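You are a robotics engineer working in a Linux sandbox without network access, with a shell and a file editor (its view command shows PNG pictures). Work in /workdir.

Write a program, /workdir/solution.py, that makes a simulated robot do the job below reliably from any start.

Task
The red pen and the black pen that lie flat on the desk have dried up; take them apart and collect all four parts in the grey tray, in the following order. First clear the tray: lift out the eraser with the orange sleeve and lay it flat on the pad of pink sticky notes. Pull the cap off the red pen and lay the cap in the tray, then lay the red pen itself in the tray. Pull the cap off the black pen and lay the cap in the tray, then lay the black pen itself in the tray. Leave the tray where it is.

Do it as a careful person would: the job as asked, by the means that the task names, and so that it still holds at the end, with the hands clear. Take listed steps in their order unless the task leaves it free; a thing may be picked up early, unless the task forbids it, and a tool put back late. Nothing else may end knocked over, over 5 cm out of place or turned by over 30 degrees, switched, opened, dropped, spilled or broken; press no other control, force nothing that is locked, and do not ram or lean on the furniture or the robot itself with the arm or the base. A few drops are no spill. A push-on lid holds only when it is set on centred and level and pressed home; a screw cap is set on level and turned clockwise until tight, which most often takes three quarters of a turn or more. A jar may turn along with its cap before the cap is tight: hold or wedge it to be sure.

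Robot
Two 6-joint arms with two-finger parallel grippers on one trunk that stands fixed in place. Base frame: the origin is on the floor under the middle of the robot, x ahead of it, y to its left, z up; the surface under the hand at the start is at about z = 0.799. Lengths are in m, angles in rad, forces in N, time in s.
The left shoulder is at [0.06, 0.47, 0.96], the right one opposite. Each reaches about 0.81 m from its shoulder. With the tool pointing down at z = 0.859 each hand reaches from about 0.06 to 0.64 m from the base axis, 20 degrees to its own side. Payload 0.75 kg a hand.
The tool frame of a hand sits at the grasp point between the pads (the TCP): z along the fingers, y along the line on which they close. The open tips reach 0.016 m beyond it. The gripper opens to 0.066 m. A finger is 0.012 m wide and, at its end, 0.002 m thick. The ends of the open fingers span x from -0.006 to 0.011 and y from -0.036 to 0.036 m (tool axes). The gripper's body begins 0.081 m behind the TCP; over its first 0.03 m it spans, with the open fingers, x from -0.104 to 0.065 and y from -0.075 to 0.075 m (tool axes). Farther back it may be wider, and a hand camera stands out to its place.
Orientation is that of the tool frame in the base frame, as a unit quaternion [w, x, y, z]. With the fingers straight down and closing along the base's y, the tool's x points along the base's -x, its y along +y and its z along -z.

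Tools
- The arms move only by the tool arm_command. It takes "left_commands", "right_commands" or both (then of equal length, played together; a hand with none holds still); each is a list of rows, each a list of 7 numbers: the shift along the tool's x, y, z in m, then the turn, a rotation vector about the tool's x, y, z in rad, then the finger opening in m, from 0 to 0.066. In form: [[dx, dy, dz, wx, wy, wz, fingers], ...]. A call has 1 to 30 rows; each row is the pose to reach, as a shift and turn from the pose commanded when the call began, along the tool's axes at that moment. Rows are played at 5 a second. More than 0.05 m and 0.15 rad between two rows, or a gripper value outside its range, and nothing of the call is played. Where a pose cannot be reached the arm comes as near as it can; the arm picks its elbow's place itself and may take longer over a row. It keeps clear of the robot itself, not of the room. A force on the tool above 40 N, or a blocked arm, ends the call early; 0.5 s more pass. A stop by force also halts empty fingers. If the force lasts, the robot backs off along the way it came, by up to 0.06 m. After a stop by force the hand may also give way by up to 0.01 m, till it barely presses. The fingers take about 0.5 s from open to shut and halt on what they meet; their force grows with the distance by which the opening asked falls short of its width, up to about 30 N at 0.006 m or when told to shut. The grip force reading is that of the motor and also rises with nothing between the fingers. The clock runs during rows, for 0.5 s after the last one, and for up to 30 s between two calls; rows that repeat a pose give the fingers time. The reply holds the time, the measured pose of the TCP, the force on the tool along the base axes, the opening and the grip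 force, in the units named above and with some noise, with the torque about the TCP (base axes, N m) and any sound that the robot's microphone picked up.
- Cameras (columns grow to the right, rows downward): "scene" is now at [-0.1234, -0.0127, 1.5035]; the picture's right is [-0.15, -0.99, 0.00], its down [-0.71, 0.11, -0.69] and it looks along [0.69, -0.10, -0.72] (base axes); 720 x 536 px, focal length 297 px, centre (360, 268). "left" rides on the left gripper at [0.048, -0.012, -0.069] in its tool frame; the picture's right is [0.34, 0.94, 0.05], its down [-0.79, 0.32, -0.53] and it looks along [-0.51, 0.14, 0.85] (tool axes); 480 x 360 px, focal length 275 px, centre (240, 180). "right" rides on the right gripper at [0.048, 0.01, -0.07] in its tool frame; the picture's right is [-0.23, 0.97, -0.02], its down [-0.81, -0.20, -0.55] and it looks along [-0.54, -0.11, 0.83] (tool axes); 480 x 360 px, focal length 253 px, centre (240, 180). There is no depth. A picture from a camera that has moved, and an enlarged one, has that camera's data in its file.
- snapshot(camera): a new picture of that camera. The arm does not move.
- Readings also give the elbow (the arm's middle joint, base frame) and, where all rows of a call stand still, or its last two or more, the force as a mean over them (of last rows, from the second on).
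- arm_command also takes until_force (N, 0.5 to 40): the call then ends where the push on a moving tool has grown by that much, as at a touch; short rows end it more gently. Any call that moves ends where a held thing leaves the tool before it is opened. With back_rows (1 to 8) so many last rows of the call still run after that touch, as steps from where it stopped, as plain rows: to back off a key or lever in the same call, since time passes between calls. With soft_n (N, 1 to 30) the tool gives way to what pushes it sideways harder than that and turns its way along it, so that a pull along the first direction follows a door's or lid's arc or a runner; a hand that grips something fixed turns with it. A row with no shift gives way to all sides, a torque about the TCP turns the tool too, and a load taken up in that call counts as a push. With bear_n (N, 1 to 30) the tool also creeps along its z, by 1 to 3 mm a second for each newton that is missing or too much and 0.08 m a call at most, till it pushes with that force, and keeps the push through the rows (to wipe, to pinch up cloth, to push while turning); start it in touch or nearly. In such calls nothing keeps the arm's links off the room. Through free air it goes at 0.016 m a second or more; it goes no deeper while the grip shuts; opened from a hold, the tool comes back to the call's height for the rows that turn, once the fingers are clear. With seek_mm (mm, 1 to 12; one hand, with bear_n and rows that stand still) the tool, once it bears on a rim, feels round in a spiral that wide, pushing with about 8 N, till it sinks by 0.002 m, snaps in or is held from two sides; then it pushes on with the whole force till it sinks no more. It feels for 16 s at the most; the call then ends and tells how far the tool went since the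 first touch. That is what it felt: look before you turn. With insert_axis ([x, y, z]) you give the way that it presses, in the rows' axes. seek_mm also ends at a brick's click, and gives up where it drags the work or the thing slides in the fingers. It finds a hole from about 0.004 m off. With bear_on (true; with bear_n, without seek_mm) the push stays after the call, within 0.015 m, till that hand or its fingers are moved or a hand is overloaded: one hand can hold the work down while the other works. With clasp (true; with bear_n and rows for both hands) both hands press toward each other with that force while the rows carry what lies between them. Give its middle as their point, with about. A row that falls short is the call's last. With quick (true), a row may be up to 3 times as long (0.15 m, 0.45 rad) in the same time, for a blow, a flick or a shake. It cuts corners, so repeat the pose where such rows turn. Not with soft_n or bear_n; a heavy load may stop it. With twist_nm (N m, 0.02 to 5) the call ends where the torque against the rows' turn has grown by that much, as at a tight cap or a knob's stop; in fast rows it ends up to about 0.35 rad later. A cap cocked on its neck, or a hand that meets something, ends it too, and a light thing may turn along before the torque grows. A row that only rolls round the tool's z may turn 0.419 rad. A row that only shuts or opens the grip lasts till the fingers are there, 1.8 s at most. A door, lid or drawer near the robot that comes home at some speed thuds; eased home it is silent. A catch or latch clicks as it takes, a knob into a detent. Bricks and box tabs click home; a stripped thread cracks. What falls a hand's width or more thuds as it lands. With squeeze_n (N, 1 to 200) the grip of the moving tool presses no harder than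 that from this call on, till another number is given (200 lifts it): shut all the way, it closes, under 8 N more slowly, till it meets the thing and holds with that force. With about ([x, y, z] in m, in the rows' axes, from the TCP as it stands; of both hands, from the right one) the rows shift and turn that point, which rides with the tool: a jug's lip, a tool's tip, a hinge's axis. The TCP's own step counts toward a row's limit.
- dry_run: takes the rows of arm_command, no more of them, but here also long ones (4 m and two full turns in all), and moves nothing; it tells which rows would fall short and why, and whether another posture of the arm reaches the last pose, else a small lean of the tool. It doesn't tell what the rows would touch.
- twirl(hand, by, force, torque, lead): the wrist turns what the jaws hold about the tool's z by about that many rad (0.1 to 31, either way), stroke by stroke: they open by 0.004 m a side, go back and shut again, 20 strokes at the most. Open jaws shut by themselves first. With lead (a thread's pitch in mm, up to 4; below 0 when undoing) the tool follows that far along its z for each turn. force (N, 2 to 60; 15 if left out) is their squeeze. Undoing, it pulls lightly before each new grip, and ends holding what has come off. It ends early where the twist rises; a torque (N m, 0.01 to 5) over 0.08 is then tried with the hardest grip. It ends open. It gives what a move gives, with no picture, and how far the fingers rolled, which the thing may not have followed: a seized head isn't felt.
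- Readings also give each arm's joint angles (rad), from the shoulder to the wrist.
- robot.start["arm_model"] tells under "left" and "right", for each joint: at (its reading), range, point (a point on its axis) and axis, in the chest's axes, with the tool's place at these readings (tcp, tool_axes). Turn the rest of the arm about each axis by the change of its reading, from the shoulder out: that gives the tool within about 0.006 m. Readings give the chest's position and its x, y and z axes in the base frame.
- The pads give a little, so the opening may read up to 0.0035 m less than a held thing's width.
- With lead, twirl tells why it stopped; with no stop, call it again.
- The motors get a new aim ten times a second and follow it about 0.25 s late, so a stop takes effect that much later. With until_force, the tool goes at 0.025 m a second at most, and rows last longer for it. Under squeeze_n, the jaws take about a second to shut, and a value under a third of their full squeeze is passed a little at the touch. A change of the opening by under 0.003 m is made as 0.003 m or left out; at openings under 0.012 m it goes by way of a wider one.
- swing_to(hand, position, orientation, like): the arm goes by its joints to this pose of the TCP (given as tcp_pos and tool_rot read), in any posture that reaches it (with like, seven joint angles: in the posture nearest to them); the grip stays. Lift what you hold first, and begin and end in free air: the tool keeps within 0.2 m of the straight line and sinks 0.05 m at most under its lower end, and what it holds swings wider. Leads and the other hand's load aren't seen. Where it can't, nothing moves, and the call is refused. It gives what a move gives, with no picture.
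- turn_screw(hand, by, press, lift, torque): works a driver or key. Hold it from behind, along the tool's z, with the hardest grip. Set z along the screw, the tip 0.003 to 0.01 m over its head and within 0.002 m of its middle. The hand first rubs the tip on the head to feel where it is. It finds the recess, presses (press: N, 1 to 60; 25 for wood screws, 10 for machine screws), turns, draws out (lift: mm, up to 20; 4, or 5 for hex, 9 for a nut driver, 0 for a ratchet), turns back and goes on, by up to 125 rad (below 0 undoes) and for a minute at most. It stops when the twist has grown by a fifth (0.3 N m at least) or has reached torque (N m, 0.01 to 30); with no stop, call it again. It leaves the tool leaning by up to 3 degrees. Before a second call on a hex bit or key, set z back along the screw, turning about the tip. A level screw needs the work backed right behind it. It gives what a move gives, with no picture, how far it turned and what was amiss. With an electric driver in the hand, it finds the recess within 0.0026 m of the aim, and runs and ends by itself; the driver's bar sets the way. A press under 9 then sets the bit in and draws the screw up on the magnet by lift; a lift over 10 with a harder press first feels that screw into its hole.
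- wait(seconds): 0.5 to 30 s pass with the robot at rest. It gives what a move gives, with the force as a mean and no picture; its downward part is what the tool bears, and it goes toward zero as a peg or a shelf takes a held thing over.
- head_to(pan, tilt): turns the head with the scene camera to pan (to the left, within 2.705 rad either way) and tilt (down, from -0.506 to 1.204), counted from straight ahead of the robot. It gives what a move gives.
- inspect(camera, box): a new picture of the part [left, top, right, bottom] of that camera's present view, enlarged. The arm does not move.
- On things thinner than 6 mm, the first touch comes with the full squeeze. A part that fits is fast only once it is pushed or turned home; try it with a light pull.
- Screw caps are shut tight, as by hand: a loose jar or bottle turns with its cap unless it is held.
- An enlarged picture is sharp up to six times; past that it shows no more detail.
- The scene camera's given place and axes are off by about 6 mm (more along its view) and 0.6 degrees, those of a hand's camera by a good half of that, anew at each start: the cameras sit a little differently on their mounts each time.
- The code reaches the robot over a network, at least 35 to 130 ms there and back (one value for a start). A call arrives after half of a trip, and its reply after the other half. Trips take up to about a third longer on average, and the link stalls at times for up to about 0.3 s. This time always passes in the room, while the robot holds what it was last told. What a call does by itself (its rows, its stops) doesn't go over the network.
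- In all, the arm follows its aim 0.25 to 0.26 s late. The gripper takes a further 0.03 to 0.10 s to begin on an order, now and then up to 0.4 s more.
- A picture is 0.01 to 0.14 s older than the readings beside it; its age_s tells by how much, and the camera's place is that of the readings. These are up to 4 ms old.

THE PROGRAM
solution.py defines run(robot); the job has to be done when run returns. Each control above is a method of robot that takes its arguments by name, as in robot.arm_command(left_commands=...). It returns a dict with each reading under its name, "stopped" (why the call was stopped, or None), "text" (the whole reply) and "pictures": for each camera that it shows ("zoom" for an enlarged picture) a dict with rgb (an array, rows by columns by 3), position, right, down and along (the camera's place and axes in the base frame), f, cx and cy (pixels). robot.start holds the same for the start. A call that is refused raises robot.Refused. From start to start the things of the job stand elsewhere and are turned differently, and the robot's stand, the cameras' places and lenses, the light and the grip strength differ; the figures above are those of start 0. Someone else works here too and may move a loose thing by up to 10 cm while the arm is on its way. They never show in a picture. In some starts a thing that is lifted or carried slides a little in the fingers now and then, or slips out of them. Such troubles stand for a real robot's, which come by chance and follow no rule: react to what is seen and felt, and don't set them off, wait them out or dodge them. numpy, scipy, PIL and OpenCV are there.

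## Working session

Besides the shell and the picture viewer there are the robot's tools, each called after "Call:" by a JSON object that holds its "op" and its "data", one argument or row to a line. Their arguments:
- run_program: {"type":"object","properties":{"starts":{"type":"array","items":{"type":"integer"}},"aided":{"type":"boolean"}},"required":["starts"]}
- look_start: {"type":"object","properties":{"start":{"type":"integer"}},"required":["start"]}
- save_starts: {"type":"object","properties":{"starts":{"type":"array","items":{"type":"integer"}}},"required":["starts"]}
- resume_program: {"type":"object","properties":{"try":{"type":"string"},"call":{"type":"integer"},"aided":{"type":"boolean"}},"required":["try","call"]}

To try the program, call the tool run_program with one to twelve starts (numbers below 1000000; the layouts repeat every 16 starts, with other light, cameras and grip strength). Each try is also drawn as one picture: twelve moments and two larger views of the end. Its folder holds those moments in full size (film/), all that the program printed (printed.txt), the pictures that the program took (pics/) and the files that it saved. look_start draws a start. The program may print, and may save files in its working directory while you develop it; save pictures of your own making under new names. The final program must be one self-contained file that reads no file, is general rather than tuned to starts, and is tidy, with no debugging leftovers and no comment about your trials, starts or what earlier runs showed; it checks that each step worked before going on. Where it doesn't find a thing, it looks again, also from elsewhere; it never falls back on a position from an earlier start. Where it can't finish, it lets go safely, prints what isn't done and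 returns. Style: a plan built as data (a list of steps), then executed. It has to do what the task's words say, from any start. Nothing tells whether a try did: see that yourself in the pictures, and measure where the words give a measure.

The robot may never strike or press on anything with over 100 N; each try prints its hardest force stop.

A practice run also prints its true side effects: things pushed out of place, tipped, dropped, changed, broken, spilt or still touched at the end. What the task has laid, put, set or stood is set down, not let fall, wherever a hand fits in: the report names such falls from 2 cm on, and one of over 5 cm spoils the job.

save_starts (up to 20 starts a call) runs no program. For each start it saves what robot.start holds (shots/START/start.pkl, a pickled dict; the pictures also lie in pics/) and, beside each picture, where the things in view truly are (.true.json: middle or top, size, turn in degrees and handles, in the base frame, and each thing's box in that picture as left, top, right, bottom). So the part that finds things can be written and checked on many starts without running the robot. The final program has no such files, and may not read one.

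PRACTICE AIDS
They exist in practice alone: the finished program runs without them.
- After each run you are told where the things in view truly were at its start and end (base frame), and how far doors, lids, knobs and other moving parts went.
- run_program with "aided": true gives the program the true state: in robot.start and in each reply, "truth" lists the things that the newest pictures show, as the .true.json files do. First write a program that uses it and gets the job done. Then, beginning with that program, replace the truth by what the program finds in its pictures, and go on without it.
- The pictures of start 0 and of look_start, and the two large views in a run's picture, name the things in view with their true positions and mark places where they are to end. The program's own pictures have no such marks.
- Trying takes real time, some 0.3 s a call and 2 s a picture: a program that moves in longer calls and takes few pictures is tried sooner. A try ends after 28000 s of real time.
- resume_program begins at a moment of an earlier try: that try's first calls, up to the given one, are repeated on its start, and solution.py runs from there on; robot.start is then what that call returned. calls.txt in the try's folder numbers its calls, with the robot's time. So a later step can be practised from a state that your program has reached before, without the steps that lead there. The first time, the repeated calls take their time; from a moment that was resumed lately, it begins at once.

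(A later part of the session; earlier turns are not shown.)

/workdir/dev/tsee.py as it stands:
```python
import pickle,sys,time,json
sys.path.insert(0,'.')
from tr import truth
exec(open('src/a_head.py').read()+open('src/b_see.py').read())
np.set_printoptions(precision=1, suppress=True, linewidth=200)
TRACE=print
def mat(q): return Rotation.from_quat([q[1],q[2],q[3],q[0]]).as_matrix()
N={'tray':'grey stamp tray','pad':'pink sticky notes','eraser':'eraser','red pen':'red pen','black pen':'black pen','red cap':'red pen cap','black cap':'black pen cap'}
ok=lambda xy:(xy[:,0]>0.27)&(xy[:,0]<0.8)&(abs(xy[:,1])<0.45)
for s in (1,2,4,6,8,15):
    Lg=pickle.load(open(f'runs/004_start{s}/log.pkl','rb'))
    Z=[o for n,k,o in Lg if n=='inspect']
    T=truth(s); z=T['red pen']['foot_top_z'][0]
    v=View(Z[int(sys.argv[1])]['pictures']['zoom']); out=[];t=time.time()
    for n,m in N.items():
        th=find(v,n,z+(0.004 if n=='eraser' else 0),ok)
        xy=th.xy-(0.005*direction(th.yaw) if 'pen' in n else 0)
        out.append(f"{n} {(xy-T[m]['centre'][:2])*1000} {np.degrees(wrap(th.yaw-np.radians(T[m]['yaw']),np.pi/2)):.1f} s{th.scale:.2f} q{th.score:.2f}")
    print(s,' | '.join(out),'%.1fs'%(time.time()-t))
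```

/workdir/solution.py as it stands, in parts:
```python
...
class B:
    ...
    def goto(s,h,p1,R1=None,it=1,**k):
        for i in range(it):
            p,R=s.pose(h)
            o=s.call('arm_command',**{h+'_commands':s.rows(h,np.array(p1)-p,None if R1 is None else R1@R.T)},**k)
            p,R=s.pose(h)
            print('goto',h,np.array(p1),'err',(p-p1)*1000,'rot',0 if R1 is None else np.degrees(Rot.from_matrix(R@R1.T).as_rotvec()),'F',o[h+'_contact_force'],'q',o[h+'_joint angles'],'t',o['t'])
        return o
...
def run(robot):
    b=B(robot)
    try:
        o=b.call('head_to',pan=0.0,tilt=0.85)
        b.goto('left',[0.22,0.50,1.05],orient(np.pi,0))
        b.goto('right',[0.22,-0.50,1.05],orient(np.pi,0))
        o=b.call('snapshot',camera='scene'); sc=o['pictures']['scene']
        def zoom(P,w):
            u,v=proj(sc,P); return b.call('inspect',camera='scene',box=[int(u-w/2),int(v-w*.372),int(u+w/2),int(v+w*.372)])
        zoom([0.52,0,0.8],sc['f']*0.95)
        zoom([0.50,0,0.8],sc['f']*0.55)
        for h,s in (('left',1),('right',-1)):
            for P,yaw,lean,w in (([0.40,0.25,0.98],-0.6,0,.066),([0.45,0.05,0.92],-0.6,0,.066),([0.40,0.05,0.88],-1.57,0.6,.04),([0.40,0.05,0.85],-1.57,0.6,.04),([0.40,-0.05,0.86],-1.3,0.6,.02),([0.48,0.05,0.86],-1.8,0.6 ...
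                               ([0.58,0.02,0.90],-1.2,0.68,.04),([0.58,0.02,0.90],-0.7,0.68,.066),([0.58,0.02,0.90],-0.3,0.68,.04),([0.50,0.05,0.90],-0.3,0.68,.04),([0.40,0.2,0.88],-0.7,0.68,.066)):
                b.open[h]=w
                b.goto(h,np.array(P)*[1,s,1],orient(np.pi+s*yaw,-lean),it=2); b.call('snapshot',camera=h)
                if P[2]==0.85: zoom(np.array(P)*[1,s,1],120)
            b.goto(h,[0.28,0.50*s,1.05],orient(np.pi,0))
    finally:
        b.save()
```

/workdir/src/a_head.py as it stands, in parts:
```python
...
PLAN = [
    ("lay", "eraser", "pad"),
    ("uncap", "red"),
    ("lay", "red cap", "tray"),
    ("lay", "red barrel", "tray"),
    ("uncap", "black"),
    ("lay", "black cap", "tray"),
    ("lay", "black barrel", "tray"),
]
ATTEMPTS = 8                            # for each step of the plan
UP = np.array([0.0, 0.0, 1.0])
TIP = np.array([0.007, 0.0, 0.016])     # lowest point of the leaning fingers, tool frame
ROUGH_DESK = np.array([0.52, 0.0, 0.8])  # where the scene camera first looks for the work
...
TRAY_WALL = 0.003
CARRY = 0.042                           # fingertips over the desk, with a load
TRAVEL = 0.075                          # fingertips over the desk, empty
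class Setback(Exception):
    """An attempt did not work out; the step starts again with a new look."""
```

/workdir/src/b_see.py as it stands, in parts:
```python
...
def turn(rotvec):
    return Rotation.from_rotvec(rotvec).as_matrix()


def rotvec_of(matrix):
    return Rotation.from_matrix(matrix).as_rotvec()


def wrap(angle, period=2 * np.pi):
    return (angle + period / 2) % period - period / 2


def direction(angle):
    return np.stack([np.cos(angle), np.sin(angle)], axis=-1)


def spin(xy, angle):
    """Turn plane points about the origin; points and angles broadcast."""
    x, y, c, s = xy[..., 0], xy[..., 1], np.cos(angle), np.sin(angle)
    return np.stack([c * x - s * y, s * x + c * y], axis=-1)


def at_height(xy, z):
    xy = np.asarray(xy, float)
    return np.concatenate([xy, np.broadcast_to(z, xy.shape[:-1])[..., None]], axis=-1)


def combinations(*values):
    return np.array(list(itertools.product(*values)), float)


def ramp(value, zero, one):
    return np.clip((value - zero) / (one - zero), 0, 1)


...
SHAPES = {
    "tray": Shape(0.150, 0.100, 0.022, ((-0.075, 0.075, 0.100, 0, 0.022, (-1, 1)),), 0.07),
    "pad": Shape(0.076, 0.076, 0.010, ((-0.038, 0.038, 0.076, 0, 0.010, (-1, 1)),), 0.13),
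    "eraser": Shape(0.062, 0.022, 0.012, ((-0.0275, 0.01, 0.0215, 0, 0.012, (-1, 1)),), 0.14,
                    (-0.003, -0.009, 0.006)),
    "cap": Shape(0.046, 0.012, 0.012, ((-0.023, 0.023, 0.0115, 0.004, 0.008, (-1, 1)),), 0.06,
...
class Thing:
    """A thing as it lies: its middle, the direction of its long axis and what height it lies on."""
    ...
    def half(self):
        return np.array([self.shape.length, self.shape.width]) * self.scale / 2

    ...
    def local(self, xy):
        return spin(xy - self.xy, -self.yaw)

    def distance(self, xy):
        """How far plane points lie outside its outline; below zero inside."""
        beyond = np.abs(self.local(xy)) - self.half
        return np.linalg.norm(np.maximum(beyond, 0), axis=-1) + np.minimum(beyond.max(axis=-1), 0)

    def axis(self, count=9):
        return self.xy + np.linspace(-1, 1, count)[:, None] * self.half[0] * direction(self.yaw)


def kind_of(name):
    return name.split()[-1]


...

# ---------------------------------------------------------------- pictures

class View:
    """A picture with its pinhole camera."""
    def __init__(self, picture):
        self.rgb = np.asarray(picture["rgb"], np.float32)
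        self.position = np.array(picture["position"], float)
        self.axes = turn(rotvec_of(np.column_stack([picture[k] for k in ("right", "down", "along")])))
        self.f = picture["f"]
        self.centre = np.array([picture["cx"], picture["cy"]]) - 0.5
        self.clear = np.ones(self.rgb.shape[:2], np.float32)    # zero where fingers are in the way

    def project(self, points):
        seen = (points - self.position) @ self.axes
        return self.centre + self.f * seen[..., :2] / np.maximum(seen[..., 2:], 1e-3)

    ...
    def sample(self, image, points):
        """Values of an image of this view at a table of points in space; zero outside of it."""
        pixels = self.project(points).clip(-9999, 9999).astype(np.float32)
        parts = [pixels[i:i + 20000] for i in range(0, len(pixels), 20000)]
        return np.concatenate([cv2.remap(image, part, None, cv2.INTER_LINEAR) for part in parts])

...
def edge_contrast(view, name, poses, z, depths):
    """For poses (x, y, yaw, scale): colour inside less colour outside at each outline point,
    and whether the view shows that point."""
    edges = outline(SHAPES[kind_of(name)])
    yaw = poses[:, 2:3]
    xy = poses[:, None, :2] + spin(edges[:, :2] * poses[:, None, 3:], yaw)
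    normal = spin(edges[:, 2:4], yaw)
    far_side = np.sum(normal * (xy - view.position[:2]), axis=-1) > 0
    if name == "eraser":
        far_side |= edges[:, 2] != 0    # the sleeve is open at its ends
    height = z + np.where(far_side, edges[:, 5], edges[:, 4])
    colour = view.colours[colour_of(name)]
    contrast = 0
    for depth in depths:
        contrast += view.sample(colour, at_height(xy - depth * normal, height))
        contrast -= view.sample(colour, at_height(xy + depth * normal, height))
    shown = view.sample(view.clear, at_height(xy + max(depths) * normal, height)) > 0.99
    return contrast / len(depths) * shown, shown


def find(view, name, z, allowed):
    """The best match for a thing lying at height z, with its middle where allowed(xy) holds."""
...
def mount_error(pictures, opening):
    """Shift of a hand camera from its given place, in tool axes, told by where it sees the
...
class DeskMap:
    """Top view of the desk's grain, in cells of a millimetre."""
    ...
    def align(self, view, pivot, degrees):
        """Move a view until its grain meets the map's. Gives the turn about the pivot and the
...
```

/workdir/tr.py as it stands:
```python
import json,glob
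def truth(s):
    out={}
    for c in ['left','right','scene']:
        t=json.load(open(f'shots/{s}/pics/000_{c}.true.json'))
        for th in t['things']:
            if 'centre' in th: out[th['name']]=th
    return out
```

View /tmp/a.png

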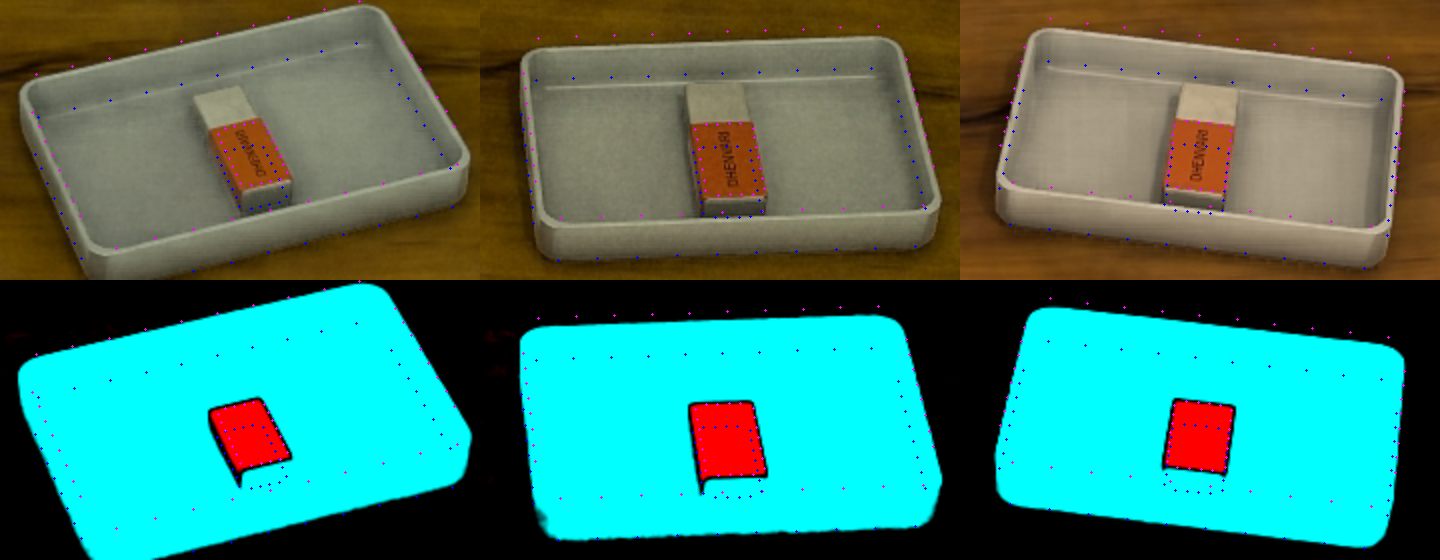

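```bash
cd /workdir; python3 - <<'E'
s=open('src/b_see.py').read()
s=s.replace("0.100, 0, 0.022, (-1, 1))","0.100, 0.004, 0.022, (-1, 1))").replace("0.0215, 0, 0.012,","0.0215, 0.0115, 0.0115,")
s=s.replace("""    if name == "eraser":
        far_side |= edges[:, 2] != 0    # the sleeve is open at its ends
""","")
open('src/b_see.py','w').write(s)
E
python3 dev/tsee.py 0 | cut -c1-130
cat > src/c_arm.py <<'E'
# ---------------------------------------------------------------- arms

FINGERS_DOWN = np.diag([-1.0, 1.0, -1.0])


def tool_axes(poses):
    """A hand's pose is x, y, z of its fingertips, then heading, sideways tilt and lean. The
    fingers point along the heading by the lean, with the hand's camera underneath."""
    return Rotation.from_euler("ZXY", poses[..., 3:] * [1, 1, -1]).as_matrix() @ FINGERS_DOWN


def shifted(pose, ahead=0.0, up=0.0):
    return pose + [*(ahead * direction(pose[3])), up, 0, 0, 0]


def finger_points(opening, side, lengths):
    """Corners of a finger's cross sections at these lengths back from its tip, tool frame."""
    return np.array([(x, side * (opening / 2 + y), TIP[2] - back) for back in lengths
                     for x in (0.007 + 0.1 * back, -0.003 - 0.1 * back)
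                     for y in (0, 0.002 + 0.8 * min(back, 0.048))])


class Link:
    """The robot, with its latest readings."""

    def __init__(self, robot):
        self.robot = robot
        self.readings = robot.start

    def call(self, control, **arguments):
        reply = getattr(self.robot, control)(**arguments)
        if "left_tcp_pos" in reply:
            self.readings = reply
        TRACE_CALL(control, arguments, reply)
        return reply


class Arm:
    SLACK = np.array([0.002, 0.016, 0.006])     # by how much waist, shoulder and elbow stop short
    SAG = 0.02                                  # by how much the tool droops under its command

    def __init__(self, link, name):
        self.link, self.name = link, name
        model = link.robot.start["arm_model"][name]
        shoulder, elbow, wrist = np.array(model["point"])[[1, 3, 5]]
        self.shoulder = shoulder + link.readings["chest position"]
        self.side = np.sign(shoulder[1])
        self.upper, self.fore = np.linalg.norm(elbow - shoulder), np.linalg.norm(wrist - elbow)
        self.hand = np.linalg.norm(model["tcp"] - wrist)
        self.slack = np.zeros(3)
        self.opening = self.width
        self.mount = np.zeros(3)                            # true less given place of its camera
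        self.offset, self.twist = np.zeros(3), np.eye(3)    # from the read pose to the true one
        self.load = None

    @property
    def width(self):
        return self.link.readings[self.name + "_width"]

    def read_frame(self):
        w, x, y, z = self.link.readings[self.name + "_tool_rot"]
        return np.array(self.link.readings[self.name + "_tcp_pos"]), Rotation.from_quat([x, y, z, w]).as_matrix()

    def frame(self):
        tcp, axes = self.read_frame()
        return tcp + self.offset, axes @ self.twist

    @property
    def pose(self):
        tcp, axes = self.frame()
        return np.r_[tcp + axes @ TIP, Rotation.from_matrix(axes @ FINGERS_DOWN).as_euler("ZXY") * [1, 1, -1]]

    def to_read(self, poses):
        """TCP and tool axes as they read when the hand truly is at these poses."""
        axes = tool_axes(poses)
        return poses[..., :3] - axes @ TIP - self.offset, axes @ self.twist.T

    def joints(self, tcp, axes):
        """Waist, shoulder and elbow angles (upward positive), and the reach that is left."""
        wrist = tcp - self.hand * axes[..., 2] - self.shoulder
        span = np.linalg.norm(wrist, axis=-1)
        near, far = (np.arccos(np.clip((a * a + span * span - b * b) / (2 * a * span), -1, 1))
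                     for a, b in ((self.upper, self.fore), (self.fore, self.upper)))
        angles = [np.arctan2(wrist[..., 1], wrist[..., 0]), np.arcsin(wrist[..., 2] / span) + near, -near - far]
        return np.stack(angles, axis=-1), self.upper + self.fore - span

    def strain(self, poses):
        """Cost of poses for a stretched arm or a straight wrist; infinite where they can't be had."""
        tcp, axes = self.to_read(poses)
        angles, spare = self.joints(tcp, axes)
        waist, slope = angles[:, 0], angles[:, 1] + angles[:, 2]
        outward, across = spin(axes[:, :2, 2], -waist).T
        bend = np.hypot(np.maximum(outward * np.sin(slope) - axes[:, 2, 2] * np.cos(slope), 0), across)
        possible = (spare > 0.008) & (spare < 0.4) & (bend > 0.2) & (np.abs(poses[:, 3] - waist) < 1.9)
        return np.where(possible, 3 * ramp(spare, 0.035, 0.008) ** 2 + ramp(bend, 0.4, 0.2), np.inf)

    def rows(self, goal, pace):
        """Rows that ease the hand to a pose, leading each joint by its slack."""
        start = self.pose
        way = goal - start
        count = int(np.clip(np.ceil(max(np.linalg.norm(way[:3]) / pace, np.linalg.norm(way[3:]) / 0.07)), 1, 28))
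        shares = np.linspace(0, 1, count + 1)[:, None]
        tcps, frames = self.to_read(start + way * (shares - 0.06 * np.sin(2 * np.pi * shares)))
        angles = self.joints(tcps, frames)[0]

        def hinges(waist):
            return np.array([UP, *[[np.sin(waist), -np.cos(waist), 0]] * 2])

        commanded = turn((self.slack + [0, self.SAG, 0]) @ hinges(angles[0, 0])) @ frames[0]
        before, rows = self.slack, [np.zeros(6)]
        for tcp, axes, (waist, lift, _), step in zip(tcps[1:], frames[1:], angles[1:], np.diff(angles, axis=0)):
            self.slack = np.clip(self.slack + self.SLACK * step / 0.002, -self.SLACK, self.SLACK)
            elbow = self.shoulder + self.upper * np.r_[np.cos(lift) * direction(waist), np.sin(lift)]
            leads = (self.slack - before)[:, None] * hinges(waist)
            shift = tcp - tcps[0] + np.cross(leads, tcp - [self.shoulder, self.shoulder, elbow]).sum(axis=0)
            row = np.r_[shift @ commanded, rotvec_of(frames[0].T @ turn(leads.sum(axis=0)) @ axes)]
            stride = row - rows[-1]
            rows.append(rows[-1] + stride / max(1, np.linalg.norm(stride[:3]) / 0.048,
                                                np.linalg.norm(stride[3:]) / 0.14))
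        return [[*row.tolist(), self.opening] for row in rows[1:]]

    def move(self, goal, pace=0.02):
        reply = self.link.call("arm_command", **{self.name + "_commands": self.rows(goal, pace)})
        TRACE("  move", self.name, goal[:3] * 1000, np.degrees(goal[3:]), "err", (self.pose - goal)[:3] * 1000, np.degrees((self.pose - goal)[3:]), reply[self.name + "_contact_force"], self.width)
        self.check_load()
        return reply

    def go(self, goal, within=0.004, pace=0.02):
        """Move to a pose and correct until the fingertips are there."""
        for _ in range(5):
            self.move(goal, pace)
            miss = self.pose - goal
            if np.linalg.norm(miss[:3]) < within and np.abs(miss[3:]).max() < 0.06:
                return
        if np.linalg.norm(miss[:3]) > within + 0.006 or np.abs(miss[3:]).max() > 0.15:
            raise Setback(f"the {self.name} hand did not get where it was sent")

    def rise(self, z):
        """Bring the fingertips straight up to at least this height."""
        goal = np.r_[self.pose[:2], z, self.pose[3:]]
        for _ in range(3):
            if self.pose[2] < z - 0.005:
                self.move(goal, 0.012)

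    def sink(self, goal, touch):
        """Lower the hand in small steps, to the pose's height or, with touch, until it rests
        lightly on what is there. Gives how far above that height it ended."""
        lag = 0.0
        for _ in range(16):
            height = self.pose[2] - goal[2]
            resting = lag > (0.002 if height < 0.002 else 0.007)
            if resting or height < (-0.006 if touch else 0.0008):
                break
            step = np.clip(height - 0.001, 0.002, 0.004) if touch else min(height, 0.004)
            self.move(shifted(goal, up=height - step))
            sunk = height - (self.pose[2] - goal[2])
            lag = lag + step - sunk if sunk < 0.4 * step else 0.0
        return self.pose[2] - goal[2]

    def set_fingers(self, opening):
        self.opening = float(opening)
        self.link.call("arm_command", **{self.name + "_commands": [[0.0] * 6 + [self.opening]] * 3})

    def check_load(self):
        if self.load and self.width < 0.5 * self.load.width:
            name, self.load = self.load.name, None
            raise Setback(f"the {name} slipped out of the {self.name} hand")

    def view(self, picture):
        """A picture of the hand's camera, placed by the hand's true pose, the fingers left out."""
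        view = View(picture)
        (read_tcp, read_axes), (tcp, axes) = self.read_frame(), self.frame()
        view.position = tcp + axes @ ((view.position - read_tcp) @ read_axes + self.mount)
        view.axes = axes @ read_axes.T @ view.axes
        for side in (-1, 1):
            corners = view.project(tcp + finger_points(self.width, side, (0, 0.048, 0.085)) @ axes.T)
            cv2.fillConvexPoly(view.clear, cv2.convexHull(corners.clip(-5000, 5000).astype(np.int32)), 0)
        view.clear = cv2.erode(view.clear, np.ones((13, 13), np.uint8))
        return view

    def snapshot(self):
        return self.link.call("snapshot", camera=self.name)["pictures"][self.name]

    def locate(self, desk_map, degrees=4):
        """Correct the hand's pose by what its camera sees of the desk. Gives that view, and
        whether the desk was recognised in it."""
        view = self.view(self.snapshot())
        tcp, axes = self.frame()
        change = desk_map.align(view, tcp, degrees)
        if change:
            self.twist = self.read_frame()[1].T @ change[0] @ axes
            self.offset = self.offset + change[1]
        TRACE_VIEW(self.name, view, self)
        return view, change is not None


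E
cat > src/d_plan.py <<'E'
# ---------------------------------------------------------------- choosing grasps and places

LEANS = np.radians([15, 25, 32, 37, 42, 47])
PULL_LEANS = np.radians([36, 41])
PULL_GRIPS = {"barrel": -0.041, "cap": 0.047}   # along the capped pen, from its middle
PULL_STROKE = 0.065
OPEN_BY = 0.018         # fingers wider than the thing, to take it
RELEASE_BY = 0.007      # and to let go of it


@dataclass(frozen=True)
class Hold:
    """How a thing sits in a hand: where along its axis, the hand's heading against that axis,
    the hand's lean, and the width between the fingers."""
    name: str
    along: float
    skew: float
    lean: float
    width: float

    def poses(self, rests, tilt=0.0, up=0.0):
        """Hand poses for the thing resting at (x, y, z, yaw)."""
        return np.column_stack([rests[:, :2] + self.along * direction(rests[:, 3]), rests[:, 2] + up,
                                wrap(rests[:, 3] + self.skew), np.tile([tilt, self.lean], (len(rests), 1))])


@dataclass(frozen=True)
class Route:
    cost: float
    arm: Arm
    hold: Hold
    take: np.ndarray
    leave: np.ndarray
    rest: np.ndarray


def rest_of(thing):
    return np.array([[*thing.xy, thing.z, thing.yaw]])


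def gap(points, thing):
    """Free space between points and a thing; of the tray only the walls count."""
    beside = thing.distance(points[..., :2])
    if thing.kind == "tray":
        beside = np.abs(beside + TRAY_WALL / 2) - TRAY_WALL / 2
    return np.maximum(beside, points[..., 2] - thing.top)


def hand_cost(arm, poses, opening, others, desk_z):
    """Cost of hand poses: strain, lean, tilt, and nearness of fingers or camera to other things."""
    cost = arm.strain(poses) + 12 * poses[:, 4] ** 2 + 8 * (poses[:, 5] - 0.5) ** 2
    live = np.isfinite(cost)
    if not live.any():
        return cost
    fingers = np.vstack([finger_points(opening, side, (0, 0.008, 0.016, 0.024, 0.034, 0.048)) for side in (-1, 1)])
    body = np.vstack([combinations([0.07], (-0.03, 0, 0.03), [-0.076]), combinations([0.025], (-0.075, 0.075), [-0.078])])
    points = poses[live, None, :3] + np.vstack([fingers, body]) @ tool_axes(poses[live]).transpose(0, 2, 1)
    margin = np.r_[np.full(len(fingers), 0.004), np.full(len(body), 0.008)]
    crowding = ramp(points[:, len(fingers):, 2].min(axis=1) - desk_z, 0.02, 0.005) * 10
    for thing in others:
        short = np.maximum(margin - gap(points, thing), 0).max(axis=1) / 0.004
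        crowding += short ** 2 * (3 if thing.kind in ("tray", "eraser") else 0.7)
    cost[live] += crowding
    return cost


def rest_cost(name, rests, others, room):
    """Cost of resting places (x, y, z, yaw) that leave less than this room around the thing."""
    shape = SHAPES[kind_of(name)]
    along = np.linspace(-0.5, 0.5, 11)[:, None] * (shape.length - shape.width)
    points = at_height(rests[:, None, :2] + along * direction(rests[:, None, 3]), rests[:, 2:3] - 1)
    cost = np.zeros(len(rests))
    for thing in others:
        free = gap(points, thing).min(axis=1) - shape.width / 2
        cost += 4 * np.maximum(1 - free / room, 0) ** 2
        if thing.kind == "tray":
            cost[free < 0.003] = np.inf
    return cost


def tilts_for(name):
    """Round things may be rolled about their axis; the eraser has to stay nearly flat."""
    return np.radians([0, -6, 6, -12, 12] if name == "eraser" else [0, -9, 9, -18, 18])


def holds_for(thing):
    skews = np.radians([0, -8, 8, -16, 16]) if thing.kind == "eraser" else [0.0]
    for (rank, along), half_turn, skew, lean in itertools.product(
            enumerate(thing.shape.grips), (0, np.pi), skews, LEANS):
        yield Hold(thing.name, along, half_turn + skew, lean, 2 * thing.half[1]), 0.3 * rank + 30 * skew ** 2


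def best_leave(arm, hold, take, places, others, desk_z):
    """The best way for a hand to bring what it holds to one of the places (rests, costs)."""
    rests, costs = places
    options = list(itertools.product(tilts_for(hold.name), (0.001, 0.005)))
    poses = np.vstack([hold.poses(rests, tilt, up) for tilt, up in options])
    cost = np.concatenate([costs + 200 * up for _, up in options])
    cost += hand_cost(arm, poses, hold.width + RELEASE_BY, others, desk_z) + 0.2 * np.abs(poses[:, 3] - take[3])
    for index in np.argsort(cost)[:200]:
        if np.isfinite(cost[index]) and np.isfinite(arm.strain(np.linspace(take, poses[index], 9)[2:-1])).all():
            return Route(cost[index], arm, hold, take, poses[index], rests[index % len(rests)])
    return None


def best_route(arms, thing, places, others, desk_z):
    """The best way for one of the arms to take a thing and bring it to one of the places."""
    takes = []
    for arm, (hold, dislike) in itertools.product(arms, holds_for(thing)):
        poses = np.vstack([hold.poses(rest_of(thing), tilt) for tilt in tilts_for(thing.name)])
        poses[:, 2] += np.abs(np.sin(poses[:, 4])) * (hold.width + OPEN_BY) / 2
        cost = dislike + hand_cost(arm, poses, hold.width + OPEN_BY, others, desk_z)
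        cost += 20 * ((poses[:, 2] - thing.z) / thing.shape.height) ** 2
        takes.append((cost.min(), arm, hold, poses[cost.argmin()]))
    best = None
    for cost, arm, hold, take in sorted(takes, key=lambda entry: entry[0]):
        if cost >= (best.cost if best else np.inf):
            break
        route = best_leave(arm, hold, take, places, others, desk_z)
        if route and (best is None or cost + route.cost < best.cost):
            best = replace(route, cost=cost + route.cost)
    return best


def best_pull(arms, colour, rests, others, desk_z):
    """For places of a capped pen: the cost of pulling it apart there, and for each place
    which arm takes which part how."""
    options, costs = [], []
    for pair, lean in itertools.product(itertools.permutations(arms), PULL_LEANS):
        roles = [(arm, Hold(f"{colour} {part}", along, np.pi * (along > 0), lean, SHAPES[part].width))
                 for arm, (part, along) in zip(pair, PULL_GRIPS.items())]
        cost = 0
        for arm, hold in roles:
            poses = hold.poses(rests)
            drawn = replace(hold, along=hold.along + np.sign(hold.along) * PULL_STROKE).poses(rests, up=0.012)
            cost += hand_cost(arm, poses, hold.width + OPEN_BY, others, desk_z) + 2 * arm.strain(poses)
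            cost += 0.3 * hand_cost(arm, drawn, hold.width, others, desk_z)
        options.append(roles)
        costs.append(cost)
    return np.min(costs, axis=0), [options[i] for i in np.argmin(costs, axis=0)]


def usable(rests, costs, count):
    order = np.argsort(costs)[:count]
    order = order[np.isfinite(costs[order])]
    return rests[order], costs[order]


def pad_places(pad):
    yaws = np.arange(24) * np.pi / 12
    return combinations([pad.xy[0]], [pad.xy[1]], [pad.floor], pad.yaw + yaws), 0.3 * np.abs(np.cos(2 * yaws))


def tray_places(name, tray, slant, others):
    """Places in the tray. The barrels go side by side and aslant, which leaves the most room
    at their ends, and the caps into the two corners that this leaves free."""
    away = wrap(tray.yaw + np.pi / 2, np.pi)
    wish = {"red barrel": (0.013, 0), "black barrel": (-0.005, 0),
            "red cap": (0.022, -0.04), "black cap": (-0.016, 0.04)}[name] * np.array([1, slant])
    if kind_of(name) == "barrel":
        spots = combinations(np.arange(-0.014, 0.02, 0.003), [0], np.arange(72) * np.pi / 36)
    else:
        spots = combinations(np.arange(-0.02, 0.027, 0.005), np.arange(-0.04, 0.041, 0.01), np.arange(24) * np.pi / 12)
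    rests = np.column_stack([at_height(tray.xy + spin(spots[:, :2], away), tray.floor), away + spots[:, 2]])
    askew = wrap(spots[:, 2] - np.pi / 2 + slant * 0.33, np.pi) * SHAPES[kind_of(name)].length / 2
    costs = 80 * np.hypot(np.linalg.norm(spots[:, :2] - wish, axis=1), askew)
    return usable(rests, costs + rest_cost(name, rests, others, 0.011), 400)


E
cat > src/e_job.py <<'E'
# ---------------------------------------------------------------- the job

def in_work_area(xy):
    return (xy[:, 0] > 0.22) & (xy[:, 0] < 0.8) & (np.abs(xy[:, 1]) < 0.48)


def around(centre, radius):
    return lambda xy: np.linalg.norm(xy - centre, axis=1) < radius


class Job:
    SURE = 0.42     # least edge contrast of a thing that counts as seen

    def __init__(self, robot):
        self.link = Link(robot)
        self.arms = [Arm(self.link, name) for name in ("left", "right")]
        self.desk_z = ROUGH_DESK[2]
        self.scene = self.desk_map = self.overview = self.slant = None
        self.things = {}            # what the latest survey found
        self.last_at = {}           # where to look first for each thing
        self.capped = {"red": True, "black": True}      # None while in doubt

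    # ---- looking

    def enlarge(self, xy, angle):
        """An enlarged scene picture, this angle wide, around a place on the desk."""
        height, width = self.scene.rgb.shape[:2]
        size = np.array([1, height / width]) * np.clip(angle * self.scene.f, width / 6, width)
        corner = np.clip(self.scene.project(at_height(xy, self.desk_z)) - size / 2, 0, [width, height] - size)
        box = [int(v) for v in (*corner, *(corner + size))]
        view = View(self.link.call("inspect", camera="scene", box=box)["pictures"]["zoom"])
        TRACE_VIEW("zoom", view, None)
        return view

    def prepare(self):
        """Aim the head, map the desk, and find the desk's height and the hands' true poses."""
        start = self.link.robot.start["pictures"]
        first = [(View(start[arm.name]), *arm.read_frame()) for arm in self.arms]
        sight = ROUGH_DESK - start["scene"]["position"]
        self.link.call("head_to", pan=0.0, tilt=float(np.arctan2(-sight[2], sight[0])))
        for arm, picture in zip(self.arms, first):
            self.park(arm)
            arm.mount = mount_error([picture, (View(arm.snapshot()), *arm.read_frame())], arm.width)
        self.scene = View(self.link.call("snapshot", camera="scene")["pictures"]["scene"])
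        wide = self.enlarge(ROUGH_DESK[:2], 1.1)
        self.desk_map = DeskMap(wide, self.desk_z)
        for arm in self.arms:
            for x, y in ((0.38, 0.25), (0.42, 0.12), (0.34, 0.18), (0.48, 0.2)):
                arm.go(np.array([x, arm.side * y, self.desk_z + 0.16, -arm.side * 0.7, 0, 0]), 0.02)
                if arm.locate(self.desk_map, 12)[1]:
                    break
            else:
                raise Setback(f"the {arm.name} hand's camera did not recognise the desk")
            self.park(arm)
        error = np.mean([arm.offset[2] for arm in self.arms])
        self.desk_z -= error
        for arm in self.arms:
            arm.offset = arm.offset - error * sight / sight[2]
        self.desk_map = DeskMap(wide, self.desk_z)
        TRACE("desk", self.desk_z * 1000, [(a.mount * 1000, a.offset * 1000) for a in self.arms])

    def support(self, name, xy):
        """Height of what a thing at this place lies on."""
        if SHAPES[kind_of(name)].grips:
            for base in (self.things.get("tray"), self.things.get("pad")):
                if base and base.distance(xy) < 0:
                    return base.floor
        return self.desk_z

    def spot(self, view, name, allowed):
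        thing = find(view, name, self.desk_z, allowed)
        if thing and self.support(name, thing.xy) != self.desk_z:
            thing = find(view, name, self.support(name, thing.xy), around(thing.xy, 0.04))
        TRACE("   spot", name, thing and (thing.xy * 1000, round(np.degrees(thing.yaw)), round(thing.scale, 2), round(thing.score, 2)))
        return thing if thing and thing.score > self.SURE else None

    def note(self, thing):
        if thing:
            self.things[thing.name] = thing
            self.last_at[thing.name] = thing.xy
        return thing

    def search(self, view, name):
        """Look for a thing in a view, first near where it last was."""
        near = name in self.last_at and self.spot(view, name, around(self.last_at[name], 0.13))
        return self.note(near or self.spot(view, name, in_work_area))

    def survey(self):
        """Take the hands out of the way and see where everything lies."""
        for arm in self.arms:
            self.withdraw(arm)
        self.overview = self.enlarge(ROUGH_DESK[:2], 0.95)
        self.things = {}
        names = ["tray", "pad", "eraser"]
        for colour, capped in self.capped.items():
            if capped is None:
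                capped = self.capped[colour] = self.looks_capped(colour)
            names += [f"{colour} {part}" for part in (["pen"] if capped else ["cap", "barrel"])]
        for name in names:
            if not self.holder(name):
                self.search(self.overview, name)

    def looks_capped(self, colour):
        cap, barrel = (self.spot(self.overview, f"{colour} {part}", in_work_area) for part in ("cap", "barrel"))
        if cap and barrel:
            return bool(barrel.distance(cap.xy) < 0.012 and abs(barrel.local(cap.xy)[1]) < 0.006)
        return self.spot(self.overview, f"{colour} pen", in_work_area) is not None

    def measure(self, name):
        """The exact place of a thing, from a close picture; searches on if it isn't in sight."""
        if name in self.last_at:
            xy = self.last_at[name]
            if self.note(self.spot(self.enlarge(xy, 0.35), name, around(xy, 0.08))):
                return self.things[name]
        self.things.pop(name, None)
        for view in self.other_views(self.last_at.get(name, ROUGH_DESK[:2])):
            if self.search(view, name):
                return self.things[name]
        raise Setback(f"the {name} is nowhere to be seen")

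    def other_views(self, xy):
        """Close scene pictures all over the desk, then pictures from the free hands."""
        for centre in combinations((0.38, 0.64), (0, -0.28, 0.28)):
            yield self.enlarge(centre, 0.55)
        for arm, target in itertools.product(self.arms, (xy, ROUGH_DESK[:2])):
            if not arm.load:
                towards = target - arm.shoulder[:2]
                heading = np.arctan2(towards[1], towards[0])
                stand = arm.shoulder[:2] + direction(heading) * np.clip(np.linalg.norm(towards) - 0.05, 0.3, 0.52)
                arm.go(np.r_[stand, self.desk_z + 0.17, heading, 0, 0], 0.02)
                arm.set_fingers(0.066)
                view, known = arm.locate(self.desk_map)
                self.park(arm)
                if known:
                    yield view

    def others(self, name):
        return [thing for thing in self.things.values() if thing.name != name]

    def holder(self, name):
        return next((arm for arm in self.arms if arm.load and arm.load.name == name), None)

    def confirm(self, arm, thing):
        """With the hand close over its work: correct its pose, and see that the thing is still there."""
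        view, known = arm.locate(self.desk_map)
        if not known:
            close = arm.pose
            arm.go(shifted(close, -0.02, 0.04))
            if not arm.locate(self.desk_map, 8)[1]:
                raise Setback(f"the {arm.name} hand's camera did not recognise the desk")
        if thing:
            TRACE_CONFIRM(self, arm, view, thing)

    # ---- moving

    def park(self, arm):
        goal = np.array([0.28, arm.side * 0.47, self.desk_z + 0.19, -arm.side * 0.7, 0, 0])
        if np.linalg.norm(arm.pose[:3] - goal[:3]) > 0.04:
            arm.rise(self.desk_z + TRAVEL)
            arm.go(goal, 0.03, 0.03)

    def withdraw(self, arm):
        """Clear the view: an empty hand parks, a loaded one waits low over the desk."""
        if not arm.load:
            self.park(arm)
            return
        arm.rise(self.desk_z + CARRY)
        arm.go(np.array([0.44, arm.side * 0.27, self.desk_z + CARRY, -arm.side * np.pi / 2, 0, arm.load.lean]), 0.02)

    def grasp(self, arm, hold, pose, thing):
        arm.opening = hold.width + OPEN_BY
        hover = shifted(pose, -0.02, 0.035)
        arm.go(np.r_[hover[:2], self.desk_z + TRAVEL, hover[3:]], 0.015, 0.03)
        arm.go(hover, 0.006)
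        self.confirm(arm, thing)
        arm.go(shifted(pose, up=0.015), 0.003, 0.01)
        on_desk = thing.z == self.desk_z
        if arm.sink(shifted(pose, up=0 if on_desk else 0.0005), touch=on_desk) > 0.005:
            raise Setback(f"the fingers came down on something beside the {hold.name}")
        arm.set_fingers(0)
        TRACE("grasped", hold, arm.width, (arm.pose - pose)[:3] * 1000)
        if not 0.004 < arm.width < 1.5 * hold.width:
            arm.set_fingers(max(arm.width, hold.width) + RELEASE_BY)
            raise Setback(f"the fingers did not close on the {hold.name}")
        arm.load = replace(hold, width=arm.width)
        TRACE_VIEW("held", arm.view(arm.snapshot()), arm)

    def release(self, arm):
        arm.load = None
        arm.set_fingers(arm.width + RELEASE_BY)
        arm.rise(self.desk_z + CARRY)

    def deliver(self, route, base):
        """Carry what a hand holds, low over the desk, and set it down."""
        arm, name = route.arm, route.hold.name
        arm.rise(self.desk_z + CARRY)
        hover = np.r_[route.leave[:2], self.desk_z + CARRY, route.leave[3:]]
        arm.go(shifted(hover, -0.01), 0.01)
        self.confirm(arm, base)
        arm.go(shifted(route.leave, up=0.025), 0.003, 0.01)
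        left = arm.sink(route.leave, touch=False)
        TRACE("set down", name, left * 1000, route.rest[:3] * 1000, np.degrees(wrap(route.rest[3])))
        if left > 0.015:
            raise Setback(f"something is in the way under the {name}")
        TRACE_VIEW("down", arm.view(arm.snapshot()), arm)
        self.last_at[name] = route.rest[:2]
        self.release(arm)

    def route(self, name, places):
        arm = self.holder(name)
        if not len(places[0]):
            return None
        if arm:
            return best_leave(arm, arm.load, arm.pose, places, self.others(name), self.desk_z)
        return best_route(self.arms, self.things[name], places, self.others(name), self.desk_z)

    def transfer(self, name, route, base=None):
        TRACE("ROUTE", name, route.arm.name, round(route.cost, 1), route.hold, np.degrees(route.take[3:]), np.degrees(route.leave[3:]))
        if not self.holder(name):
            self.grasp(route.arm, route.hold, route.take, self.things[name])
        self.deliver(route, base)

    def desk_places(self, name):
        """Free places on the bare desk between the arms, with their costs."""
        rests = combinations(np.arange(0.35, 0.54, 0.02), np.arange(-0.14, 0.15, 0.02), [self.desk_z],
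                             np.arange(24) * np.pi / 12)
        along = np.linspace(-0.6, 0.6, 7)[:, None] * SHAPES[kind_of(name)].length
        points = rests[:, None, :2] + along * direction(rests[:, None, 3])
        bare = self.overview.sample(self.overview.wood, at_height(points, self.desk_z)) > 0.5
        if name in self.things:
            bare |= self.things[name].distance(points) < 0.02
        return rests, rest_cost(name, rests, self.others(name), 0.04) * 3 + 20 * (1 - bare.mean(axis=1))

    def relay(self, name, places):
        """A route to a place on the desk from where the thing can be taken on to the places."""
        rests, costs = self.desk_places(name)
        costs = costs + 20 * np.linalg.norm(rests[:, :2] - [0.46, 0], axis=1)
        best, least = None, np.inf
        for yaw in np.arange(6) * np.pi / 6:
            alike = np.abs(wrap(rests[:, 3] - yaw, np.pi)) < 0.01
            first = self.route(name, usable(rests[alike], costs[alike], 60))
            if first:
                there = Thing(name, first.rest[:2], first.rest[3], first.rest[2])
                second = best_route(self.arms, there, places, self.others(name), self.desk_z)
                if second and first.cost + second.cost < least:
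                    best, least = first, first.cost + second.cost
        return best and replace(best, cost=least)

    # ---- the steps: each has a check whether it is done and a go at it

    def places(self, name, base):
        if base.kind == "pad":
            return pad_places(base)
        if self.slant is None:
            self.slant = -min(self.arms, key=lambda arm: np.linalg.norm(base.xy - arm.shoulder[:2])).side
        return tray_places(name, base, self.slant, self.others(name))

    def is_laid(self, name, base_name):
        base = self.measure(base_name)
        if self.holder(name):
            return False
        thing = self.measure(name)
        overhang = base.distance(thing.axis()).max()
        TRACE("overhang", name, overhang * 1000, base.local(thing.xy) * 1000)
        return overhang < (0.006 if base.kind == "pad" else 0.0)

    def lay(self, name, base_name):
        base = self.things[base_name]
        places = self.places(name, base)
        route = self.route(name, places)
        if route is None or route.cost > 10:
            detour = self.relay(name, places)
            TRACE("relay?", route and route.cost, detour and detour.cost)
            if detour and (route is None or detour.cost < route.cost):
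                route, base = detour, None
        if route is None:
            raise Setback(f"no hand can bring the {name} to the {base_name}")
        self.transfer(name, route, base)

    def is_uncapped(self, colour):
        return self.capped[colour] is False

    def uncap(self, colour):
        pen = self.measure(f"{colour} pen")
        others = self.others(pen.name)
        (cost,), (roles,) = best_pull(self.arms, colour, rest_of(pen), others, self.desk_z)
        TRACE("pull cost", cost)
        if cost > 3:
            rests, costs = self.desk_places(pen.name)
            costs = costs + 5 * np.linalg.norm(rests[:, :2] - [0.42, 0], axis=1)
            costs += 2 * best_pull(self.arms, colour, rests, others, self.desk_z)[0]
            route = self.route(pen.name, usable(rests, costs, 100))
            if route and route.cost < 2 * cost:
                self.transfer(pen.name, route)
                return
        if not np.isfinite(cost):
            raise Setback(f"the hands cannot both reach the {pen.name}")
        try:
            for arm, hold in roles:
                self.grasp(arm, hold, hold.poses(rest_of(pen))[0], pen)
            self.capped[colour] = None
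            self.pull()
        except Setback:
            self.let_go()
            raise
        self.capped[colour] = False
        for arm, hold in roles:
            self.last_at[hold.name] = arm.pose[:2]
        (barrel_arm, _), (cap_arm, _) = roles
        cap_arm.load = replace(cap_arm.load, along=0.0)
        self.put_down(barrel_arm)
        self.release(barrel_arm)

    def pull(self):
        """Both hands hold the pen. The arm that is less stretched draws its part away."""
        self.link.call("arm_command", **{arm.name + "_commands": arm.rows(shifted(arm.pose, up=0.012), 0.004)
                                         for arm in self.arms})
        puller, keeper = sorted(self.arms, key=lambda arm: -arm.joints(*arm.read_frame())[1])

        def apart():
            return np.linalg.norm(puller.pose[:2] - keeper.pose[:2])

        start, line = apart(), puller.pose
        for _ in range(12):
            drawn = (line[:2] - puller.pose[:2]) @ direction(line[3])
            reply = puller.move(shifted(line, -drawn - 0.015), 0.004)
            TRACE("pull", (apart() - start) * 1000, keeper.pose[:3] * 1000, reply[keeper.name + "_contact_force"], keeper.width)
            keeper.check_load()
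            if apart() - start > PULL_STROKE - 0.012:
                return
        raise Setback("the cap did not come off")

    def put_down(self, arm):
        """Lower what a hand holds straight onto what is under it."""
        pose = arm.pose
        pose[2] = self.support(arm.load.name, pose[:2]) + 0.001
        arm.sink(pose, touch=False)

    def let_go(self):
        """Set down whatever is still held, and open the fingers."""
        for arm in self.arms:
            try:
                if arm.load:
                    self.put_down(arm)
            except Setback as setback:
                print(setback)
        for arm in self.arms:
            arm.load = None
            if arm.opening == 0:
                arm.set_fingers(arm.width + OPEN_BY)

    def carry_out(self, action, *arguments):
        """Work at a step of the plan until a new look shows it done."""
        is_done, attempt = {"lay": (self.is_laid, self.lay), "uncap": (self.is_uncapped, self.uncap)}[action]
        for count in range(ATTEMPTS + 1):
            TRACE("STEP", action, arguments, count, "t", self.link.readings["t"])
            try:
                self.survey()
                if is_done(*arguments):
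                    return True
                if count < ATTEMPTS:
                    attempt(*arguments)
            except Setback as setback:
                print(f"{describe(action, *arguments)}: {setback}")
        return False


def describe(action, name, base=None):
    return f"lay the {name} on the {base}" if action == "lay" else f"pull the cap off the {name} pen"


def run(robot):
    job = Job(robot)
    pending = list(PLAN)
    try:
        job.prepare()
        while pending and job.carry_out(*pending[0]):
            pending.pop(0)
    except (Setback, robot.Refused) as trouble:
        print(trouble)
    job.let_go()
    for arm in job.arms:
        job.park(arm)
    for step in pending:
        print("Not done:", describe(*step))
    if not pending:
        print("Done: the eraser lies on the pad and the four parts lie in the tray.")
E
cat > src/z_trace.py <<'E'


import pickle as _pk, builtins as _bi
np.set_printoptions(precision=1, suppress=True, linewidth=250, legacy='1.25')
_log=open('trace.txt','w'); _views=[]; _n=[0]
def TRACE(*a):
    _bi.print(f'[{_n[0]}]',*[round(float(x),3) if isinstance(x,(float,np.floating)) else x for x in a],file=_log,flush=True)
def print(*a):
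    TRACE('PRINT',*a); _bi.print(*a)
def TRACE_CALL(c,k,o):
    _n[0]+=1
    extra=[l for l in o['text'].split('\n') if not l.startswith(('t:','left_','right_','chest','head pan','left joints','right joints','taken')) and 'times;' not in l]
    if extra or o.get('stopped'): TRACE('NOTE',c,o.get('stopped'),[e for e in extra if e!=o.get('stopped')])
def TRACE_VIEW(tag,v,arm,**more):
    _views.append(dict(n=_n[0],tag=tag,rgb=cv2.imencode('.png',v.rgb.astype(np.uint8))[1],position=v.position,axes=v.axes,f=v.f,centre=v.centre,clear=np.packbits(v.clear>0.5),
        pose=arm and arm.pose,frame=arm and arm.frame(),width=arm and arm.width,load=arm and arm.load and vars(arm.load),**more))
def TRACE_CONFIRM(job,arm,view,thing):
    _views[-1]['thing']=vars(thing)
    c,s=edge_contrast(view,thing.name,np.array([[*thing.xy,thing.yaw,thing.scale]]),thing.z,[min(0.004,thing.shape.width/4)])
    t=find(view,thing.name,thing.z,around(thing.xy,0.03))
    TRACE('confirm',thing.name,c.sum()/max(s.sum(),1),s.mean(),t and (thing.local(t.xy)*1000,round(np.degrees(wrap(t.yaw-thing.yaw,np.pi))),round(t.score,2)))
_run=run
def run(robot):
    try: _run(robot)
    finally: _pk.dump(_views,open('views.pkl','wb'))
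E
cat > build.py <<'E'
import sys,glob,re
parts=sorted(glob.glob('/workdir/src/[a-y]_*.py'))
s=''.join(open(p).read() for p in parts)
if len(sys.argv)>1 and sys.argv[1]=='final':
    s=''.join(l for l in s.splitlines(True) if not l.lstrip().startswith('TRACE'))
else: s+=open('/workdir/src/z_trace.py').read()
compile(s,'solution.py','exec')
open('/workdir/solution.py','w').write(s); print(len(s.splitlines()),'lines')
E
python3 build.py
```

```text
1 tray [11.2 -7.2] -0.1 s1.01 q0.96 | pad [10.8 -6.3] 0.3 s1.00 q0.99 | eraser [ 7.8 -6.6] -2.1 s0.90 q0.92 | red pen [10.8 -5.4] 
2 tray [8.7 6.5] 0.2 s1.00 q0.97 | pad [7.6 5.5] 0.7 s1.07 q0.99 | eraser [4.8 6.8] 1.6 s0.93 q0.97 | red pen [7.6 6. ] -0.7 s0.98
4 tray [11.5 -4.5] 1.1 s1.01 q0.89 | pad [ 6.8 -4.3] 0.3 s0.99 q0.99 | eraser [ 9. -4.] 0.2 s0.98 q0.96 | red pen [ 9.6 -6.3] 0.6 
6 tray [-7.9 -3.7] -0.2 s1.00 q0.94 | pad [-4.8 -2.4] -0.4 s1.02 q0.96 | eraser [-9.9 -3.3] -1.0 s1.05 q0.96 | red pen [-9.1 -3.1]
8 tray [-2.7  1.4] -0.4 s1.00 q0.97 | pad [0.6 3.4] -0.9 s0.97 q0.99 | eraser [-5.9  1.1] 1.6 s0.96 q0.94 | red pen [-2.2  1.7] -0
15 tray [ 4.9 -4.2] -0.2 s1.02 q0.95 | pad [ 1.9 -0.2] 0.2 s1.09 q1.00 | eraser [ 2.7 -3.9] 0.2 s1.01 q0.98 | red pen [ 2.1 -4.8] 
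1199 lines
```

Call:
{"op": "run_program", "data": {
  "starts": [0]
}}

```text
start 0: the program ran to its end; ended at 370 s after 315 calls; force stops 1, the hardest at 40 N; side effects: none; picture: runs/007_start0/film.png
truly, at the start (base frame, m): eraser middle [0.633, -0.082, 0.809], turned -2.0 degrees; pink sticky notes middle [0.501, 0.082, 0.803], turned -146.0 degrees; red pen middle [0.464, -0.138, 0.804], turned -6.0 degrees; grey stamp tray middle [0.633, -0.082, 0.81], turned -2.0 degrees; grey stamp tray top [0.633, -0.082, 0.803], turned -2.0 degrees; black pen middle [0.419, -0.128, 0.804], turned -10.0 degrees; black pen cap middle [0.411, -0.18, 0.805], turned -10.0 degrees; red pen cap middle [0.459, -0.19, 0.805], turned -6.0 degrees; blank white sheet middle [0.624, 0.272, 0.799], its own corners [[0.551, 0.377, 0.802], [0.55, 0.167, 0.802], [0.698, 0.166, 0.799], [0.699, 0.376, 0.799]], 100% lying open; stamped sheet middle [0.603, -0.401, 0.799], its own corners [[0.513, -0.288, 0.801], [0.492, -0.5, 0.799], [0.696, -0.517, 0.802], [0.712, -0.303, 0.799]], 100% lying open
truly, at the end (base frame, m): eraser middle [0.5, 0.081, 0.814], turned 55.0 degrees; pink sticky notes middle [0.501, 0.082, 0.803], turned -146.0 degrees; red pen middle [0.629, -0.075, 0.806], turned -29.0 degrees; grey stamp tray middle [0.634, -0.076, 0.81], turned -2.0 degrees; grey stamp tray top [0.634, -0.076, 0.803], turned -2.0 degrees; black pen middle [0.641, -0.08, 0.807], turned -31.0 degrees; violet ink pad lid middle [0.53, -0.592, 0.811], turned to -0.0 degrees (shut 0.0, open 178.0); violet ink pad middle [0.53, -0.593, 0.804], turned -69.0 degrees; stamped sheet middle [0.603, -0.401, 0.799], its own corners [[0.513, -0.288, 0.801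], [0.492, -0.5, 0.799], [0.696, -0.517, 0.802], [0.712, -0.303, 0.799]], 100% lying open; yellow slip middle [0.613, 0.503, 0.799], its own corners [[0.57, 0.583, 0.802], [0.551, 0.436, 0.799], [0.655, 0.423, 0.802], [0.674, 0.57, 0.799]], 100% lying open; teal stamp middle [0.59, -0.682, 0.818], turned 120.0 degrees; pink stamp middle [0.659, -0.58, 0.818], turned -66.0 degrees; pink stamp cap middle [0.659, -0.58, 0.804], turned -66.0 degrees; blank white sheet middle [0.624, 0.272, 0.799], its own corners [[0.551, 0.377, 0.802], [0.55, 0.167, 0.802], [0.698, 0.166, 0.799], [0.699, 0.376, 0.799]], 100% lying open
truly, parts that move: violet ink pad lid turns from 0 (shut) to 178 (open) degrees: -0 at the start, -0 to -0 on the way, -0 at the end; red ink pad lid turns from 0 (shut) to 178 (open) degrees: -0 at the start, -0 to -0 on the way, -0 at the end
lay the black barrel on the tray: the fingers did not close on the black barrel
Done: the eraser lies on the pad and the four parts lie in the tray.
```

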